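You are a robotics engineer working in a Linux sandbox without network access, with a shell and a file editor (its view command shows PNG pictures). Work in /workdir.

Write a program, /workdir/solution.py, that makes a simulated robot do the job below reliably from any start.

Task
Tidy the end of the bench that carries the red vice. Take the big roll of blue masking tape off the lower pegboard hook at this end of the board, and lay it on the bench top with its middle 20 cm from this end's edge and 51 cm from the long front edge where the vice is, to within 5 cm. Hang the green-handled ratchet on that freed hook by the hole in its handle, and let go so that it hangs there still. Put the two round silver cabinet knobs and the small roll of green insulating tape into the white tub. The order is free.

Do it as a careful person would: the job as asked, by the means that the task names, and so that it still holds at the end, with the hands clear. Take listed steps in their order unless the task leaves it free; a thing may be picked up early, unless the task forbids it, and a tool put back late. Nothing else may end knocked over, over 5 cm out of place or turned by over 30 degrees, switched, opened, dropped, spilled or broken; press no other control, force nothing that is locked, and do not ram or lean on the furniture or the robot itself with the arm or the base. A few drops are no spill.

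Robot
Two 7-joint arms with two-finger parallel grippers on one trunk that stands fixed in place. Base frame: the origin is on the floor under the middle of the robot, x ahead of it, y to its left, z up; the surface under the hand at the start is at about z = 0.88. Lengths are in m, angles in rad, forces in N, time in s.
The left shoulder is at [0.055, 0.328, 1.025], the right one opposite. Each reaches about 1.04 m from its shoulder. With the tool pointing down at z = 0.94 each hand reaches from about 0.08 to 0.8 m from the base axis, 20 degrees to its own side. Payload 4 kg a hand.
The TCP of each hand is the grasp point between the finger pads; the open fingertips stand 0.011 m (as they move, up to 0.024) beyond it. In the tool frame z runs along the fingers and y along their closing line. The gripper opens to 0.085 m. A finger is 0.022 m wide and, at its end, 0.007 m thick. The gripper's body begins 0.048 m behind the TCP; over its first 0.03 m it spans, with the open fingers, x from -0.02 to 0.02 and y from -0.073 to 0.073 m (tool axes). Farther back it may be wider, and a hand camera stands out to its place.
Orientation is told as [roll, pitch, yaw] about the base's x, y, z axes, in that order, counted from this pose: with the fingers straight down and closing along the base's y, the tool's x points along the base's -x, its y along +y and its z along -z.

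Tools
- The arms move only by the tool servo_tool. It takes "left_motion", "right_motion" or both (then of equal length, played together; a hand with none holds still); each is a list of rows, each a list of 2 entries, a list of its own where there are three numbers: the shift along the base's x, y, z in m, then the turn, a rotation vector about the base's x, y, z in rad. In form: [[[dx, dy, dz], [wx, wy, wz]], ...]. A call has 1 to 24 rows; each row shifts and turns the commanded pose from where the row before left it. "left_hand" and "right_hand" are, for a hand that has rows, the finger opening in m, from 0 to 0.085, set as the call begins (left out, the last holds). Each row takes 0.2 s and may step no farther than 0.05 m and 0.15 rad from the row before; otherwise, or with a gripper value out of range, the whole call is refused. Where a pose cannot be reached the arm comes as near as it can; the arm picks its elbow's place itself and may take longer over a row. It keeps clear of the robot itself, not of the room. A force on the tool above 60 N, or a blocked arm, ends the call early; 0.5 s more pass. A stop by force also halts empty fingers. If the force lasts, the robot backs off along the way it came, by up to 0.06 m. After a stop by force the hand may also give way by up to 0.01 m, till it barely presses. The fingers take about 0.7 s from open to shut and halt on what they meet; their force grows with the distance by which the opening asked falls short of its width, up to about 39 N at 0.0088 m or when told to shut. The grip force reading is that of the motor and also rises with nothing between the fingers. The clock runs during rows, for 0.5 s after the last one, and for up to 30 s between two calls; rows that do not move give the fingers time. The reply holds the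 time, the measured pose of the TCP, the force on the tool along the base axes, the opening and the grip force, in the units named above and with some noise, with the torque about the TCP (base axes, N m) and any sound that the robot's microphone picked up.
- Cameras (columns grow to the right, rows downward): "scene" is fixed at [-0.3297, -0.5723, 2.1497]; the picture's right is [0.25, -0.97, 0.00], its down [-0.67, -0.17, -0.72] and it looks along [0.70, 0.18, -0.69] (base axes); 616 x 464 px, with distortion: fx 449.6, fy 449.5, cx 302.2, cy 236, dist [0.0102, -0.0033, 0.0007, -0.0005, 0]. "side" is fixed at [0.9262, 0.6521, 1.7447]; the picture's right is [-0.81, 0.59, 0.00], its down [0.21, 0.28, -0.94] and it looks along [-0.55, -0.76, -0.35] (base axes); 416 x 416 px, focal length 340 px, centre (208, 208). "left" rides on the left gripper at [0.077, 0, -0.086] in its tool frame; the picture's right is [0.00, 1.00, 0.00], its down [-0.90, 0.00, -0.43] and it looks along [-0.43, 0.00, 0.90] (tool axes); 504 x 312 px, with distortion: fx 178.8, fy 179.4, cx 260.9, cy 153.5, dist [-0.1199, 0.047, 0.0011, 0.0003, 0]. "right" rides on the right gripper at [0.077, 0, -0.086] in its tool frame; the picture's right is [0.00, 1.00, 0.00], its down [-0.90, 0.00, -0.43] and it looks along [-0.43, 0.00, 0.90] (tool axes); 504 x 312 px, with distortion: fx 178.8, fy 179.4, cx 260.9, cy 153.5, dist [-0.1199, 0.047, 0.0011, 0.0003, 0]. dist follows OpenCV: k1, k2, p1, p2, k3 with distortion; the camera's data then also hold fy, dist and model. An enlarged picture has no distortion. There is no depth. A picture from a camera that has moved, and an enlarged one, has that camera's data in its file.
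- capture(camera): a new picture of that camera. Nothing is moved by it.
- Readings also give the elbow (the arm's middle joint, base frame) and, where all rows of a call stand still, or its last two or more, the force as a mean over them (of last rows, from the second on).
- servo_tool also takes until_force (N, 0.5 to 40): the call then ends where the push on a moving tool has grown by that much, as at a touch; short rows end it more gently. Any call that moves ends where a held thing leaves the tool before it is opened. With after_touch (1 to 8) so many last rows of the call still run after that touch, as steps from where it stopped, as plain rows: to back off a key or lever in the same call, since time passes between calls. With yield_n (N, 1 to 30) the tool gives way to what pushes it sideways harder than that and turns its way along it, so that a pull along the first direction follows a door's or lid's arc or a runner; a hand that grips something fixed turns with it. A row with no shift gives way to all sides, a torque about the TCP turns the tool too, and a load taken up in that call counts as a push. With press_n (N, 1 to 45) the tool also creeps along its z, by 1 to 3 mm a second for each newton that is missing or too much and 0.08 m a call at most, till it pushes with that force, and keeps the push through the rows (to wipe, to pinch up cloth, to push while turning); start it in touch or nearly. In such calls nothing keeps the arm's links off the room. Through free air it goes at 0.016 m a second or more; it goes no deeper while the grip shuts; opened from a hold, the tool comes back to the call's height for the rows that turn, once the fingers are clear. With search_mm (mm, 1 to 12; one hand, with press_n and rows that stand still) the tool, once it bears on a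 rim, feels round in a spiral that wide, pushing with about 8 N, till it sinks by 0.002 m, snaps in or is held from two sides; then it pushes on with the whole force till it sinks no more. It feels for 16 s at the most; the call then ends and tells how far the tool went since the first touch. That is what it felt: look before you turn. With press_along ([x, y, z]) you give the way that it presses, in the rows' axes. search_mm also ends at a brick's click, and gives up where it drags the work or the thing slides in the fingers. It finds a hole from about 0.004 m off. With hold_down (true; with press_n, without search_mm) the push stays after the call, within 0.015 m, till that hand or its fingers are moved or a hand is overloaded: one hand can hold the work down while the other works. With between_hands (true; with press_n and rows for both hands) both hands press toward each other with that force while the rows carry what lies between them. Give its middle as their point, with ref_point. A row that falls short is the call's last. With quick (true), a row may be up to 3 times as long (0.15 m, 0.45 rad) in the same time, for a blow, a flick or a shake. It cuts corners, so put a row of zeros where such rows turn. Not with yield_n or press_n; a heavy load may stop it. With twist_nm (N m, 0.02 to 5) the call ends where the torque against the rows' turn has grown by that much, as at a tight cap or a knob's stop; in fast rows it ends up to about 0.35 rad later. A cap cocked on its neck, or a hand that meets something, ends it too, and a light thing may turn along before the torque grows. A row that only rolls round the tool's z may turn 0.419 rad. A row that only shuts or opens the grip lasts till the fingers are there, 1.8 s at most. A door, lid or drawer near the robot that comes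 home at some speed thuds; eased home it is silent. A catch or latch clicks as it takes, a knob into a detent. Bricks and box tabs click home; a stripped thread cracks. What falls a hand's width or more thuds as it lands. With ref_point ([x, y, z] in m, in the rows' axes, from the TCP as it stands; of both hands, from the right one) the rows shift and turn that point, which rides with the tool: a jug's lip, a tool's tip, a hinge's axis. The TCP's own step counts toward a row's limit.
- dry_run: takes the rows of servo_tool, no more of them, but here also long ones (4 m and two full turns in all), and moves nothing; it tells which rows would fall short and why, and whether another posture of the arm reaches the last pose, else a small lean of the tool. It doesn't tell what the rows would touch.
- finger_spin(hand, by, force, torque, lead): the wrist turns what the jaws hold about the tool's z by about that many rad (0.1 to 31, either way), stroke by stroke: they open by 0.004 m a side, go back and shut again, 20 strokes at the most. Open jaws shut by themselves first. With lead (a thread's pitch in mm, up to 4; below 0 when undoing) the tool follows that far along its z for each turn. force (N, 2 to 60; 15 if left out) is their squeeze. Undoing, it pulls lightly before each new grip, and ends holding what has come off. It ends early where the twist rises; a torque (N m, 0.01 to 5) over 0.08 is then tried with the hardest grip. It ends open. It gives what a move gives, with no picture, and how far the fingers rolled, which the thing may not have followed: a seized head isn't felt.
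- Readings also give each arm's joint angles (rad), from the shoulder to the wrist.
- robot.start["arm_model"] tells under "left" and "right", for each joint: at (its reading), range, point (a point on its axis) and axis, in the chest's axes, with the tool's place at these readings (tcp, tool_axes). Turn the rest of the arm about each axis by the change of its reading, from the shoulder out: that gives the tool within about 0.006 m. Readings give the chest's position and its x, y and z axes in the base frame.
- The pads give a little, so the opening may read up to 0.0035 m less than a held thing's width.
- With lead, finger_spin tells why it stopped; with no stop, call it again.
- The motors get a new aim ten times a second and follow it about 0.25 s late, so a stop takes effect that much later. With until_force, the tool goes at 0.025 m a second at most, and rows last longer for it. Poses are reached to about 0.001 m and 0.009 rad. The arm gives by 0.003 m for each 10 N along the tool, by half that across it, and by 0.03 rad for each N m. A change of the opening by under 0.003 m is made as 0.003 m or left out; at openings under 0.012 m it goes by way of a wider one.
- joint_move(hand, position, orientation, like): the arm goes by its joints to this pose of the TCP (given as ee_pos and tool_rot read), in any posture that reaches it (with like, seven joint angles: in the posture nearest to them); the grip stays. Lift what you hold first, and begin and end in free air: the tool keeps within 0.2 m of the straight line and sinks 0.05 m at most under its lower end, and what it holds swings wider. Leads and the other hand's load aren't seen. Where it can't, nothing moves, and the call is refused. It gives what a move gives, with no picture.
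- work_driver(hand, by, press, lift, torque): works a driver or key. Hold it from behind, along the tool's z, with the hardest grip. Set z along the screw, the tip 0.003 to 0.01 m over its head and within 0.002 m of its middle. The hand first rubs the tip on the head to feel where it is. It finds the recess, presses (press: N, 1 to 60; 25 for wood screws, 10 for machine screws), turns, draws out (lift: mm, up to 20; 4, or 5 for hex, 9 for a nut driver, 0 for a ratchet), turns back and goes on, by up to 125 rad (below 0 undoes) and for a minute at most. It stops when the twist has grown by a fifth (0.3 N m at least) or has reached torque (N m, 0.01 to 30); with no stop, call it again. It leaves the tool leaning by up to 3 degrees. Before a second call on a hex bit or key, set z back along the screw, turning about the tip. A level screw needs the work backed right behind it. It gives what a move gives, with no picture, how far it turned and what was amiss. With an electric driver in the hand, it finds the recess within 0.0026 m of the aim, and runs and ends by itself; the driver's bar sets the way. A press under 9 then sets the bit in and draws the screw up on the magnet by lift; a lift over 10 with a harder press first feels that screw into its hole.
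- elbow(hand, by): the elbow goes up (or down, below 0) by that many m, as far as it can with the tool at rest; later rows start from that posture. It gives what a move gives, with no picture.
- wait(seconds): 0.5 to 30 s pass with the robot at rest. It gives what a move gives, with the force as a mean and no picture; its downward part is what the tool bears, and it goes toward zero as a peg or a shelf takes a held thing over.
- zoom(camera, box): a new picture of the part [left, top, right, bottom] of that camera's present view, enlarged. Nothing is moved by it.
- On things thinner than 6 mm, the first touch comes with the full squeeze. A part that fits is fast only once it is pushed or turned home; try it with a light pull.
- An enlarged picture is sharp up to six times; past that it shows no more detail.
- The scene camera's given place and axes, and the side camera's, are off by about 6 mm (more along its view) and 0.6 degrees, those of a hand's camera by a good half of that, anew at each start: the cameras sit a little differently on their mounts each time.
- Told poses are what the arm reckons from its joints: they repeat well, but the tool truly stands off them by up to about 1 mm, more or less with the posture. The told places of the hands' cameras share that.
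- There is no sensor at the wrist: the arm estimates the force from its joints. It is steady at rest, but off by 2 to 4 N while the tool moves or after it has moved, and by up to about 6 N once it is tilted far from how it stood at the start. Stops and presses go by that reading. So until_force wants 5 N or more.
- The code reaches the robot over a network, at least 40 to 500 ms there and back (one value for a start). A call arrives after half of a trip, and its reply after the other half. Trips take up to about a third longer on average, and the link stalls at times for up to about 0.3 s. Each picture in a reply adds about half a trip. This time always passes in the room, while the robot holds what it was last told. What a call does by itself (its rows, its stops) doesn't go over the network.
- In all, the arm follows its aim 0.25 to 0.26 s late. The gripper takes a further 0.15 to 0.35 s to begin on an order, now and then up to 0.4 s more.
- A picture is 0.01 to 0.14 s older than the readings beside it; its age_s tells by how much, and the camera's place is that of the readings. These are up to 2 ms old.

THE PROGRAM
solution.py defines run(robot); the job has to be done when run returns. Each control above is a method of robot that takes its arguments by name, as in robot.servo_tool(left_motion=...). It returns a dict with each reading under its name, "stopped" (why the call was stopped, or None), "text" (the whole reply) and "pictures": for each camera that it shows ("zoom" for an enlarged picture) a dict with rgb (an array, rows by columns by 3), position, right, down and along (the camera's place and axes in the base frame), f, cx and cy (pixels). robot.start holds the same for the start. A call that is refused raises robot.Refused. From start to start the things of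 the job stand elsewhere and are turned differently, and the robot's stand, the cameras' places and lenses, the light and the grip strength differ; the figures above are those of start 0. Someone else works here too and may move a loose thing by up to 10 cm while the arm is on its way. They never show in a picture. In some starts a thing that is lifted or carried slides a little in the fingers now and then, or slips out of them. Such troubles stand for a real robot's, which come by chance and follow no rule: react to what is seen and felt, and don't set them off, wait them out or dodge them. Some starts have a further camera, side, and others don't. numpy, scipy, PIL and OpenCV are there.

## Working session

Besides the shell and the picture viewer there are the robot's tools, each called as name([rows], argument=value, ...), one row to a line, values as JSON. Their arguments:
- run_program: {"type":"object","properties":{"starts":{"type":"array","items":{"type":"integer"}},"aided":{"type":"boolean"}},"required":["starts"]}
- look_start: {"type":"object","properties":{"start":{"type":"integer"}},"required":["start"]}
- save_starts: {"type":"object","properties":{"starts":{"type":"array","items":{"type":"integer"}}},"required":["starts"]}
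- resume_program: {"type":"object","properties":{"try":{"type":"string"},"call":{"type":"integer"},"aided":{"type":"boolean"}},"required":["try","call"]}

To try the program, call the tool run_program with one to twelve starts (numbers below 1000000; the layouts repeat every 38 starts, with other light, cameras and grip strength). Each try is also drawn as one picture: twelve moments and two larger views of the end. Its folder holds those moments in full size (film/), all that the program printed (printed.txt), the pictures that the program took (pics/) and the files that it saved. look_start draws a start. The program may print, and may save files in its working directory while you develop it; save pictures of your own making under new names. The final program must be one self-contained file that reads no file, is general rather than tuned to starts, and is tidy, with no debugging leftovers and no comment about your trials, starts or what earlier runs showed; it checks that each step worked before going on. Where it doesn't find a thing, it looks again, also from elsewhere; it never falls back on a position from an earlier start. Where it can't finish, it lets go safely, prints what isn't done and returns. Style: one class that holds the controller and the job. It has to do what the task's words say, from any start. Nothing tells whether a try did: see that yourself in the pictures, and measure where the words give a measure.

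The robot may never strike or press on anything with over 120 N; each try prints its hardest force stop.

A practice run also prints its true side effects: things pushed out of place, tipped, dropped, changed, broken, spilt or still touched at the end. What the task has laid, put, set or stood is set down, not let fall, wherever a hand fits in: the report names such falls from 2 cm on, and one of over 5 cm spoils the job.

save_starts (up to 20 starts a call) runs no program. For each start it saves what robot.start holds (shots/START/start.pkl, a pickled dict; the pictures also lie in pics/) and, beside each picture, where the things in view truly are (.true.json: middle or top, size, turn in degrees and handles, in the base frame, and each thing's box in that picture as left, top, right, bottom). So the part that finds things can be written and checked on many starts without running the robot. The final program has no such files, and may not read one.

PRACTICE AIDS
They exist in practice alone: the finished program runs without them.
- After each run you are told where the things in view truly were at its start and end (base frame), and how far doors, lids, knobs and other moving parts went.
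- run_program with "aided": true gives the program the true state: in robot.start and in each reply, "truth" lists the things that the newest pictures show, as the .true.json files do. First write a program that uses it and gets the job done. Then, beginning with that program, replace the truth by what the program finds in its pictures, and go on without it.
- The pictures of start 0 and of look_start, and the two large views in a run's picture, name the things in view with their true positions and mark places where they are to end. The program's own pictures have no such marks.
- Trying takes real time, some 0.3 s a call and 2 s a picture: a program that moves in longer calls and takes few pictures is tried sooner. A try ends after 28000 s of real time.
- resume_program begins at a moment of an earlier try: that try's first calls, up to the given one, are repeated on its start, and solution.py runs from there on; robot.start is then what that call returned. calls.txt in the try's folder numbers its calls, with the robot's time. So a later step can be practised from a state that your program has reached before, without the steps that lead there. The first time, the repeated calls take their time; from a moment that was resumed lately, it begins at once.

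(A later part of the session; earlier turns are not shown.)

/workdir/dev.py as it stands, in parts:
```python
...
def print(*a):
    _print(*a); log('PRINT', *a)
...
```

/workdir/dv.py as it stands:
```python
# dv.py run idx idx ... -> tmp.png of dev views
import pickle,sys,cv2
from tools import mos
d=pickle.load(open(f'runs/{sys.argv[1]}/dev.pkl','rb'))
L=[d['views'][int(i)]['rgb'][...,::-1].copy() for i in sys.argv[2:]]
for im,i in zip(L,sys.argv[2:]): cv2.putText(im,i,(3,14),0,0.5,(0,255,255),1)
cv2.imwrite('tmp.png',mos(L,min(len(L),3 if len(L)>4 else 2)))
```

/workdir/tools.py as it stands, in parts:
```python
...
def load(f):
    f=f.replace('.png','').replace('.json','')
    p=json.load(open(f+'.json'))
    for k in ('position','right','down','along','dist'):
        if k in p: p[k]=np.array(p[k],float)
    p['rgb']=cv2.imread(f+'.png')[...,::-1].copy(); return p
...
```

View /workdir/tmp.png

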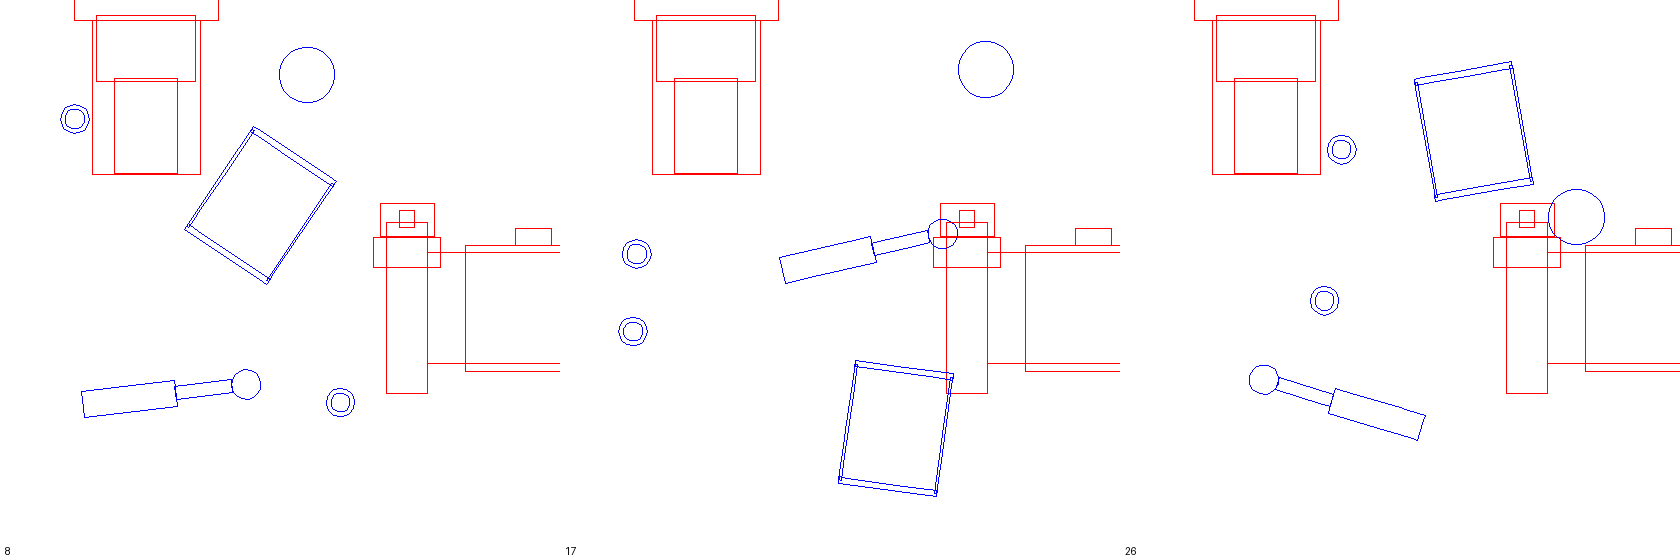

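run_program(starts=[4,7,9,10])

```text
start 4: the program ran to its end; ended at 337 s after 141 calls; force stops 0; side effects: none; picture: runs/050_start4/film.png
truly, at the start (base frame, m): masking tape middle [0.402, -0.794, 1.591], turned -11.0 degrees; ratchet middle [0.439, -0.361, 0.896], turned -135.0 degrees; bottom right pegboard hook top [0.402, -0.761, 1.629], turned 180.0 degrees; insulating tape middle [0.599, -0.154, 0.889], turned -118.0 degrees; weighing tub inside top [0.753, -0.268, 0.883], turned 97.0 degrees; cabinet knob middle [0.231, -0.399, 0.892], turned 2.0 degrees; cabinet knob middle [0.225, -0.304, 0.892], turned -5.0 degrees; vice jaw middle [0.34, -0.097, 0.958], slid to 0.0 (shut 0.0, open 0.064); vice screw handle middle [0.316, -0.007, 0.93], turned to 0.0 degrees (shut 0.0, open 3840.0); bench grinder wheels middle [0.77, -0.43, 1.005], turned to 0.0 degrees (shut 0.0, open 180.0); weighing tub middle [0.753, -0.268, 0.905], turned 97.0 degrees
truly, at the end (base frame, m): 
truly, parts that move: vice jaw slides from 0 (shut) to 64 (open) mm: 0 at the start, 0 to 0 on the way, 0 at the end; vice screw handle turns from 0 (shut) to 3840 (open) degrees: 0 at the start, 0 to 0 on the way, 0 at the end; bench grinder wheels turns from 0 (shut) to 180 (open) degrees: 0 at the start, 0 to 0 on the way, 0 at the end; bench grinder switch turns from -7 (shut) to 7 (open) degrees: -7 at the start, -7 to -7 on the way, -7 at the end
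The job is done.

start 7: the program ran to its end; ended at 284 s after 140 calls; force stops 0; side effects: none; picture: runs/050_start7/film.png
truly, at the start (base frame, m): masking tape middle [0.402, -0.794, 1.591], turned -11.0 degrees; ratchet middle [0.583, -0.575, 0.896], turned 91.0 degrees; bottom right pegboard hook top [0.402, -0.761, 1.629], turned 180.0 degrees; insulating tape middle [0.616, -0.202, 0.889], turned -65.0 degrees; weighing tub inside top [0.477, -0.194, 0.883], turned -93.0 degrees; cabinet knob middle [0.364, -0.557, 0.892], turned -2.0 degrees; cabinet knob middle [0.383, -0.405, 0.892], turned -102.0 degrees; weighing tub middle [0.477, -0.194, 0.905], turned -93.0 degrees; vice jaw middle [0.34, -0.097, 0.958], slid to 0.0 (shut 0.0, open 0.064); vice screw handle middle [0.316, -0.007, 0.93], turned to 0.0 degrees (shut 0.0, open 3840.0); bench grinder wheels middle [0.77, -0.43, 1.005], turned to 0.0 degrees (shut 0.0, open 180.0)
truly, at the end (base frame, m): 
truly, parts that move: vice jaw slides from 0 (shut) to 64 (open) mm: 0 at the start, 0 to 0 on the way, 0 at the end; vice screw handle turns from 0 (shut) to 3840 (open) degrees: 0 at the start, 0 to 0 on the way, 0 at the end; bench grinder wheels turns from 0 (shut) to 180 (open) degrees: 0 at the start, 0 to 0 on the way, 0 at the end; bench grinder switch turns from -7 (shut) to 7 (open) degrees: -7 at the start, -7 to -7 on the way, -7 at the end
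The job is done.

start 9: the program ran to its end; ended at 317 s after 140 calls; force stops 0; side effects: none; picture: runs/050_start9/film.png
truly, at the start (base frame, m): masking tape middle [0.402, -0.794, 1.591], turned -11.0 degrees; ratchet middle [0.39, -0.548, 0.896], turned 0.0 degrees; bottom right pegboard hook top [0.402, -0.761, 1.629], turned 180.0 degrees; insulating tape middle [0.559, -0.175, 0.889], turned 44.0 degrees; weighing tub inside top [0.484, -0.407, 0.883], turned -68.0 degrees; cabinet knob middle [0.532, -0.597, 0.892], turned -160.0 degrees; cabinet knob middle [0.451, -0.286, 0.892], turned 46.0 degrees; weighing tub middle [0.484, -0.407, 0.905], turned -68.0 degrees; vice jaw middle [0.34, -0.097, 0.958], slid to 0.0 (shut 0.0, open 0.064); vice screw handle middle [0.316, -0.007, 0.93], turned to 0.0 degrees (shut 0.0, open 3840.0); bench grinder wheels middle [0.77, -0.43, 1.005], turned to 0.0 degrees (shut 0.0, open 180.0)
truly, at the end (base frame, m): 
truly, parts that move: vice jaw slides from 0 (shut) to 64 (open) mm: 0 at the start, 0 to 0 on the way, 0 at the end; vice screw handle turns from 0 (shut) to 3840 (open) degrees: 0 at the start, 0 to 0 on the way, 0 at the end; bench grinder wheels turns from 0 (shut) to 180 (open) degrees: 0 at the start, 0 to 0 on the way, 0 at the end; bench grinder switch turns from -7 (shut) to 7 (open) degrees: -7 at the start, -7 to -7 on the way, -7 at the end
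The job is done.

start 10: the program ran to its end; ended at 674 s after 291 calls; force stops 0; side effects: none; picture: runs/050_start10/film.png
truly, at the start (base frame, m): masking tape middle [0.352, -0.844, 1.591], turned -11.0 degrees; ratchet middle [0.279, -0.569, 0.896], turned -12.0 degrees; bottom right pegboard hook top [0.352, -0.811, 1.629], turned 180.0 degrees; insulating tape middle [0.497, -0.278, 0.889], turned -83.0 degrees; weighing tub inside top [0.41, -0.437, 0.883], turned 94.0 degrees; cabinet knob middle [0.533, -0.54, 0.892], turned -73.0 degrees; cabinet knob middle [0.309, -0.374, 0.892], turned -41.0 degrees; weighing tub middle [0.41, -0.437, 0.905], turned 94.0 degrees; vice jaw middle [0.29, -0.147, 0.958], slid to 0.0 (shut 0.0, open 0.064); vice screw handle middle [0.266, -0.057, 0.93], turned to 0.0 degrees (shut 0.0, open 3840.0); bench grinder wheels middle [0.72, -0.48, 1.005], turned to 0.0 degrees (shut 0.0, open 180.0); bench grinder switch middle [0.72, -0.405, 0.908], turned to -7.0 degrees (shut -7.0, open 7.0)
truly, at the end (base frame, m): 
truly, parts that move: vice jaw slides from 0 (shut) to 64 (open) mm: 0 at the start, 0 to 0 on the way, 0 at the end; vice screw handle turns from 0 (shut) to 3840 (open) degrees: 0 at the start, 0 to 0 on the way, 0 at the end; bench grinder wheels turns from 0 (shut) to 180 (open) degrees: 0 at the start, 0 to 0 on the way, 0 at the end; bench grinder switch turns from -7 (shut) to 7 (open) degrees: -7 at the start, -7 to -7 on the way, -7 at the end
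Trouble: the knob is not seen where it was set down.
Trouble: something is in the way of the knob.
Trouble: something is in the way of the knob.
Trouble: something is in the way of the knob.
Trouble: something is in the way of the knob.
Trouble: something is in the way of the knob.
Not done: putting both knobs into the tub.
```

```bash
cd /workdir; for s in 4 7 9 10; do echo == $s; grep -E "CAUGHT|HANG|TRACE prong" runs/050_start$s/log.txt; grep SURVEY runs/050_start$s/log.txt | tail -1; done; grep -nE "STEP|SPOT|PRINT|SURVEY" runs/050_start10/log.txt | head -48 | cut -c1-260
```

```text
== 4
TRACE prong view 31 1.77 (0.4025 -0.7256 1.6481) shift [-0.5  0.4  1.1]
CAUGHT True
SURVEY corner (0.2010 -0.1110 0.8800) tub(0.7531 -0.2677 0.8800) yaw -83.5 roll(0.3981 -0.6201 0.8800) yaw -173.6 tub: ['tape', 'knob', 'knob']
== 7
TRACE prong view 31 1.82 (0.4009 -0.7276 1.6472) shift [-2.1 -1.6  0.2]
CAUGHT True
SURVEY corner (0.2010 -0.1110 0.8800) tub(0.4789 -0.1970 0.8800) yaw 87.9 roll(0.3980 -0.6189 0.8800) yaw -3.8 tub: ['tape', 'knob', 'knob']
== 9
TRACE prong view 31 1.78 (0.4031 -0.7239 1.6468) shift [ 2.1  0.1 -0.2]
CAUGHT True
SURVEY corner (0.1990 -0.1090 0.8800) tub(0.4855 -0.4077 0.8800) yaw -67.5 roll(0.3964 -0.6183 0.8800) yaw -158.5 tub: ['tape', 'knob', 'knob']
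== 10
TRACE prong view 94 1.97 (0.3524 -0.7759 1.6471) shift [-0.6  0.1  0.1]
CAUGHT True
SURVEY corner (0.1510 -0.1610 0.8800) tub(0.4210 -0.4330 0.8800) yaw -85.9 roll(0.3509 -0.6679 0.8800) yaw -175.9 knob(0.2130 -0.4610 0.8800) yaw -175.9 tub: ['tape', 'knob']
12:SURVEY corner (0.1510 -0.1610 0.8800) tub(0.4110 -0.4368 0.8800) yaw -85.9 ratchet(0.2800 -0.5688 0.8800) yaw -12.8 tape(0.4970 -0.2780 0.8800) yaw -90.0 knob(0.3090 -0.3740 0.8800) yaw -90.0 knob(0.5340 -0.5400 0.8800) yaw -90.0 tub: []
13:STEP deliver tape t 37.2
14:STEP pick tape t 37.2
16:SPOT tape view 10 score 0.94 (0.4979 -0.2785 0.8800) yaw -30.0 shift [ 0.9 -0.5]
20:STEP put  t 69.7
22:SPOT tub view 11 score 1.06 (0.4140 -0.4366 0.8800) yaw -85.9 shift [3.  0.2]
26:SPOT tape view 12 score 0.96 (0.4149 -0.4636 0.8830) yaw 4.1 shift [1.  0.1]
27:SPOT tub view 13 score 1.02 (0.4140 -0.4366 0.8800) yaw -85.9 shift [3.  0.2]
28:STEP deliver knob t 83.2
29:STEP pick knob t 83.2
31:SPOT knob view 14 score 0.67 (0.3095 -0.3731 0.8800) yaw -120.0 shift [0.5 0.9]
35:STEP put  t 103.5
37:SPOT tub view 15 score 1.14 (0.4101 -0.4389 0.8800) yaw -85.9 shift [-0.9 -2.1]
41:SPOT knob view 16 score 0.52 (0.3900 -0.4102 0.8830) yaw -85.9 shift [ -0.1 -12. ]
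42:PRINT Trouble: the knob is not seen where it was set down.
56:SURVEY corner (0.1510 -0.1610 0.8800) tub(0.4089 -0.4360 0.8800) yaw -85.8 ratchet(0.2800 -0.5688 0.8800) yaw -12.7 knob(0.5339 -0.5399 0.8800) yaw -175.9 tub: ['tape', 'knob']
57:STEP deliver knob t 164.8
58:STEP pick knob t 164.8
60:SPOT knob view 28 score 0.67 (0.5325 -0.5397 0.8800) yaw -145.9 shift [-1.4  0.3]
64:STEP put  t 179.5
66:SPOT tub view 29 score 1.11 (0.4081 -0.4381 0.8800) yaw -85.1 shift [-0.9 -2.1]
69:PRINT Trouble: something is in the way of the knob.
82:SURVEY corner (0.1510 -0.1610 0.8800) tub(0.4131 -0.4340 0.8800) yaw -84.8 ratchet(0.2800 -0.5688 0.8800) yaw -12.6 tub: ['tape', 'knob']
83:STEP deliver knob t 227.2
84:STEP put  t 227.2
86:SPOT tub view 40 score 1.15 (0.4121 -0.4341 0.8800) yaw -85.5 shift [-1.  -0.1]
89:PRINT Trouble: something is in the way of the knob.
102:SURVEY corner (0.1510 -0.1610 0.8800) tub(0.4132 -0.4340 0.8800) yaw -85.4 ratchet(0.2800 -0.5688 0.8800) yaw -12.8 tub: ['tape', 'knob']
103:STEP deliver knob t 286.8
104:STEP put  t 286.8
106:SPOT tub view 51 score 1.13 (0.4122 -0.4341 0.8800) yaw -85.4 shift [-1.  -0.1]
109:PRINT Trouble: something is in the way of the knob.
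122:SURVEY corner (0.1510 -0.1610 0.8800) tub(0.4200 -0.4331 0.8800) yaw -86.1 ratchet(0.2800 -0.5688 0.8800) yaw -12.3 tub: ['tape', 'knob']
123:STEP deliver knob t 345.3
124:STEP put  t 345.3
126:SPOT tub view 62 score 1.04 (0.4211 -0.4340 0.8800) yaw -85.4 shift [ 1.1 -0.9]
129:PRINT Trouble: something is in the way of the knob.
142:SURVEY corner (0.1510 -0.1610 0.8800) tub(0.4210 -0.4330 0.8800) yaw -86.0 ratchet(0.2800 -0.5688 0.8800) yaw -12.9 tub: ['tape', 'knob']
143:STEP deliver knob t 404.8
144:STEP put  t 404.8
146:SPOT tub view 73 score 1.14 (0.4200 -0.4331 0.8800) yaw -86.0 shift [-1.  -0.1]
149:PRINT Trouble: something is in the way of the knob.
162:SURVEY corner (0.1510 -0.1610 0.8800) tub(0.4210 -0.4330 0.8800) yaw -85.9 ratchet(0.2800 -0.5688 0.8800) yaw -12.8 tub: ['tape', 'knob']
163:STEP deliver ratchet t 464.6
164:STEP put  t 464.6
169:SPOT knob view 84 score 0.73 (0.2130 -0.4600 0.8800) yaw -90.0 shift [2. 1.]
170:STEP pick ratchet t 486.2
172:SPOT ratchet view 85 score 0.80 (0.2837 -0.5707 0.8800) yaw -12.1 shift [ 3.7 -1.9]
```

View /workdir/runs/050_start10/film.png

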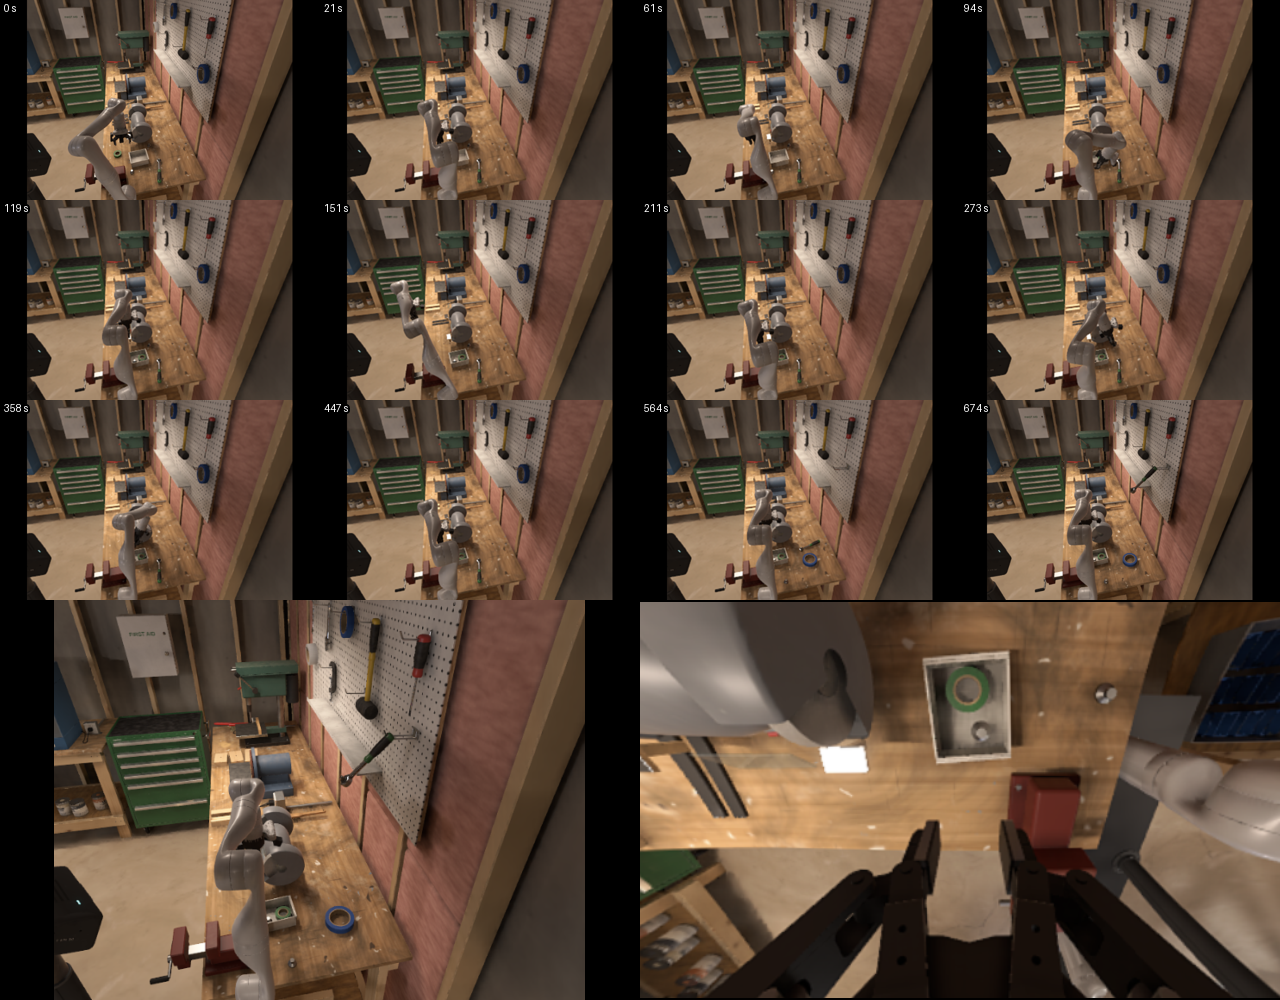

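```bash
cd /workdir && sed -n '32,41p;61,69p;85,89p' runs/050_start10/log.txt | cut -c1-230; python3 - <<'EOF'
import pickle
from main import *
d=pickle.load(open('runs/050_start10/dev.pkl','rb')); print(d['mount'][:3,3]*1000, np.degrees(Rotation.from_matrix(d['mount'][:3,:3]).as_rotvec()))
for i,s in enumerate(d['states'][:12]): print(i,s[0],[(k,(p[:3,3]*1000).round().tolist()) for k,p in s[2]['in_tub']])
EOF
python3 dv.py 050_start10 15 16 27 29
```

```text
  mv t=99.8 (0.3073 -0.3773 0.9081) hlb [-120.0, -29.0, -0.0] err [0.7 0.9 0.9] w 0.0408 F [-0.3, -2.0, 1.3] q [-0.2, 0.2, 0.6, 2.4, -0.7, 0.9, -0.7] el 1.44  
  mv t=101.3 (0.3073 -0.3773 0.9080) hlb [-120.0, -29.0, -0.0] err [0.7 0.9 0.8] w 0.0312 F [-0.3, -2.0, 1.3] q [-0.2, 0.2, 0.6, 2.4, -0.7, 0.9, -0.7] el 1.44  
  mv t=103.5 (0.2825 -0.4190 0.9955) hlb [-120.0, -29.0, -0.0] err [-0.1  0.7  0.6] w 0.0312 F [-1.6, -0.8, 0.1] q [-0.3, -0.0, 0.7, 2.2, -0.5, 1.2, -0.9] el 1.45  
STEP put  t 103.5
  mv t=106.6 (0.3956 -0.4497 0.9980) hlb [-86.0, -29.0, -0.0] err [0.6 1.  0.1] w 0.0312 F [0.1, -1.0, 1.3] q [-0.2, 0.4, 0.6, 1.7, -0.5, 1.6, -0.5] el 1.41  
SPOT tub view 15 score 1.14 (0.4101 -0.4389 0.8800) yaw -85.9 shift [-0.9 -2.1]
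  mv t=112.6 (0.3920 -0.4061 0.9171) hlb [-86.0, -29.0, -0.0] err [ 1.4 -2.1 10.9] w 0.0312 F [-0.6, -0.9, 3.5] q [-0.2, 0.5, 0.5, 1.9, -0.6, 1.3, -0.5] el 1.40 stopped in row 4 (right hand): the force on the tool changed by as mu
  mv t=114.0 (0.3921 -0.4061 0.9172) hlb [-86.0, -29.0, -0.0] err [0.1 0.  0.1] w 0.0369 F [-0.6, -1.0, 3.3] q [-0.2, 0.5, 0.5, 1.9, -0.6, 1.3, -0.5] el 1.40  
  mv t=116.0 (0.3941 -0.4515 0.9984) hlb [-86.0, -28.0, -0.0] err [0.1 0.3 0.5] w 0.0369 F [0.4, 0.2, 2.7] q [-0.3, 0.4, 0.6, 1.7, -0.5, 1.5, -0.5] el 1.41  
SPOT knob view 16 score 0.52 (0.3900 -0.4102 0.8830) yaw -85.9 shift [ -0.1 -12. ]
  mv t=175.8 (0.5284 -0.5429 0.9080) hlb [-146.0, -29.0, 0.0] err [0.7 0.  0.8] w 0.0408 F [-1.3, -2.3, 1.1] q [-0.3, 0.6, 0.7, 1.8, -1.0, 1.1, -1.1] el 1.37  
  mv t=177.4 (0.5284 -0.5428 0.9079) hlb [-146.0, -29.0, 0.0] err [0.7 0.1 0.7] w 0.0308 F [-1.9, -1.9, 1.0] q [-0.3, 0.6, 0.7, 1.8, -1.0, 1.1, -1.1] el 1.37  
  mv t=179.5 (0.4885 -0.5698 0.9959) hlb [-146.0, -29.0, -0.0] err [0.5 0.  1. ] w 0.0308 F [-1.2, -2.5, 0.9] q [-0.3, 0.5, 0.8, 1.7, -0.9, 1.3, -1.2] el 1.40  
STEP put  t 179.5
  mv t=183.3 (0.4424 -0.4599 1.0031) hlb [-86.0, -29.0, -0.0] err [0.6 0.5 0.2] w 0.0308 F [0.3, -1.6, 2.4] q [-0.3, 0.5, 0.5, 1.5, -0.6, 1.6, -0.6] el 1.39  
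SPOT tub view 29 score 1.11 (0.4081 -0.4381 0.8800) yaw -85.1 shift [-0.9 -2.1]
  mv t=188.1 (0.4404 -0.4303 0.9488) hlb [-86.0, -28.0, 0.0] err [  3.  -16.6  33.6] w 0.0308 F [-1.4, -0.6, 1.9] q [-0.2, 0.5, 0.5, 1.7, -0.6, 1.4, -0.6] el 1.39 stopped in row 3 (right hand): the force on the tool changed by as 
  mv t=189.3 (0.4399 -0.4621 1.0031) hlb [-86.0, -29.0, -0.0] err [-1.  -0.6  0.2] w 0.0308 F [-0.2, 0.5, 1.6] q [-0.3, 0.5, 0.5, 1.5, -0.6, 1.6, -0.6] el 1.39  
PRINT Trouble: something is in the way of the knob.
  mv t=241.4 (0.4386 -0.4188 1.0142) hlb [-160.0, -29.0, -0.0] err [ 1.4 -0.5 -1. ] w 0.0308 F [-2.4, -1.5, 1.1] q [0.1, 0.0, 0.7, 2.1, -0.6, 0.8, -1.9] el 1.45  
SPOT tub view 40 score 1.15 (0.4121 -0.4341 0.8800) yaw -85.5 shift [-1.  -0.1]
  mv t=246.3 (0.4377 -0.4186 0.9454) hlb [-159.0, -29.0, 0.0] err [ 1.5 -0.2 30.2] w 0.0308 F [-2.5, -1.8, 0.7] q [0.0, 0.1, 0.7, 2.3, -0.9, 0.7, -1.5] el 1.44 stopped in row 3 (right hand): the force on the tool changed by as muc
  mv t=247.6 (0.4361 -0.4181 1.0152) hlb [-160.0, -29.0, -0.0] err [-0.1  0.3  0. ] w 0.0308 F [-2.3, -1.1, -0.1] q [0.1, -0.0, 0.7, 2.1, -0.5, 0.8, -1.9] el 1.45  
PRINT Trouble: something is in the way of the knob.
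[ 0.5620671   1.33233678 -4.60657096] [0.39110279 0.16722172 0.06304773]
0 deliver tape []
1 pick tape []
2 put  []
3 deliver knob [('tape', [27.0, 1.0, 3.0])]
4 pick knob [('tape', [27.0, 1.0, 3.0])]
5 put  [('tape', [27.0, 1.0, 3.0])]
6 deliver knob [('tape', [27.0, 1.0, 3.0]), ('knob', [-35.0, -16.0, 3.0])]
7 pick knob [('tape', [27.0, 1.0, 3.0]), ('knob', [-35.0, -16.0, 3.0])]
8 put  [('tape', [27.0, 1.0, 3.0]), ('knob', [-35.0, -16.0, 3.0])]
9 deliver knob [('tape', [27.0, 1.0, 3.0]), ('knob', [-35.0, -16.0, 3.0])]
10 put  [('tape', [27.0, 1.0, 3.0]), ('knob', [-35.0, -16.0, 3.0])]
11 deliver knob [('tape', [27.0, 1.0, 3.0]), ('knob', [-35.0, -16.0, 3.0])]
```

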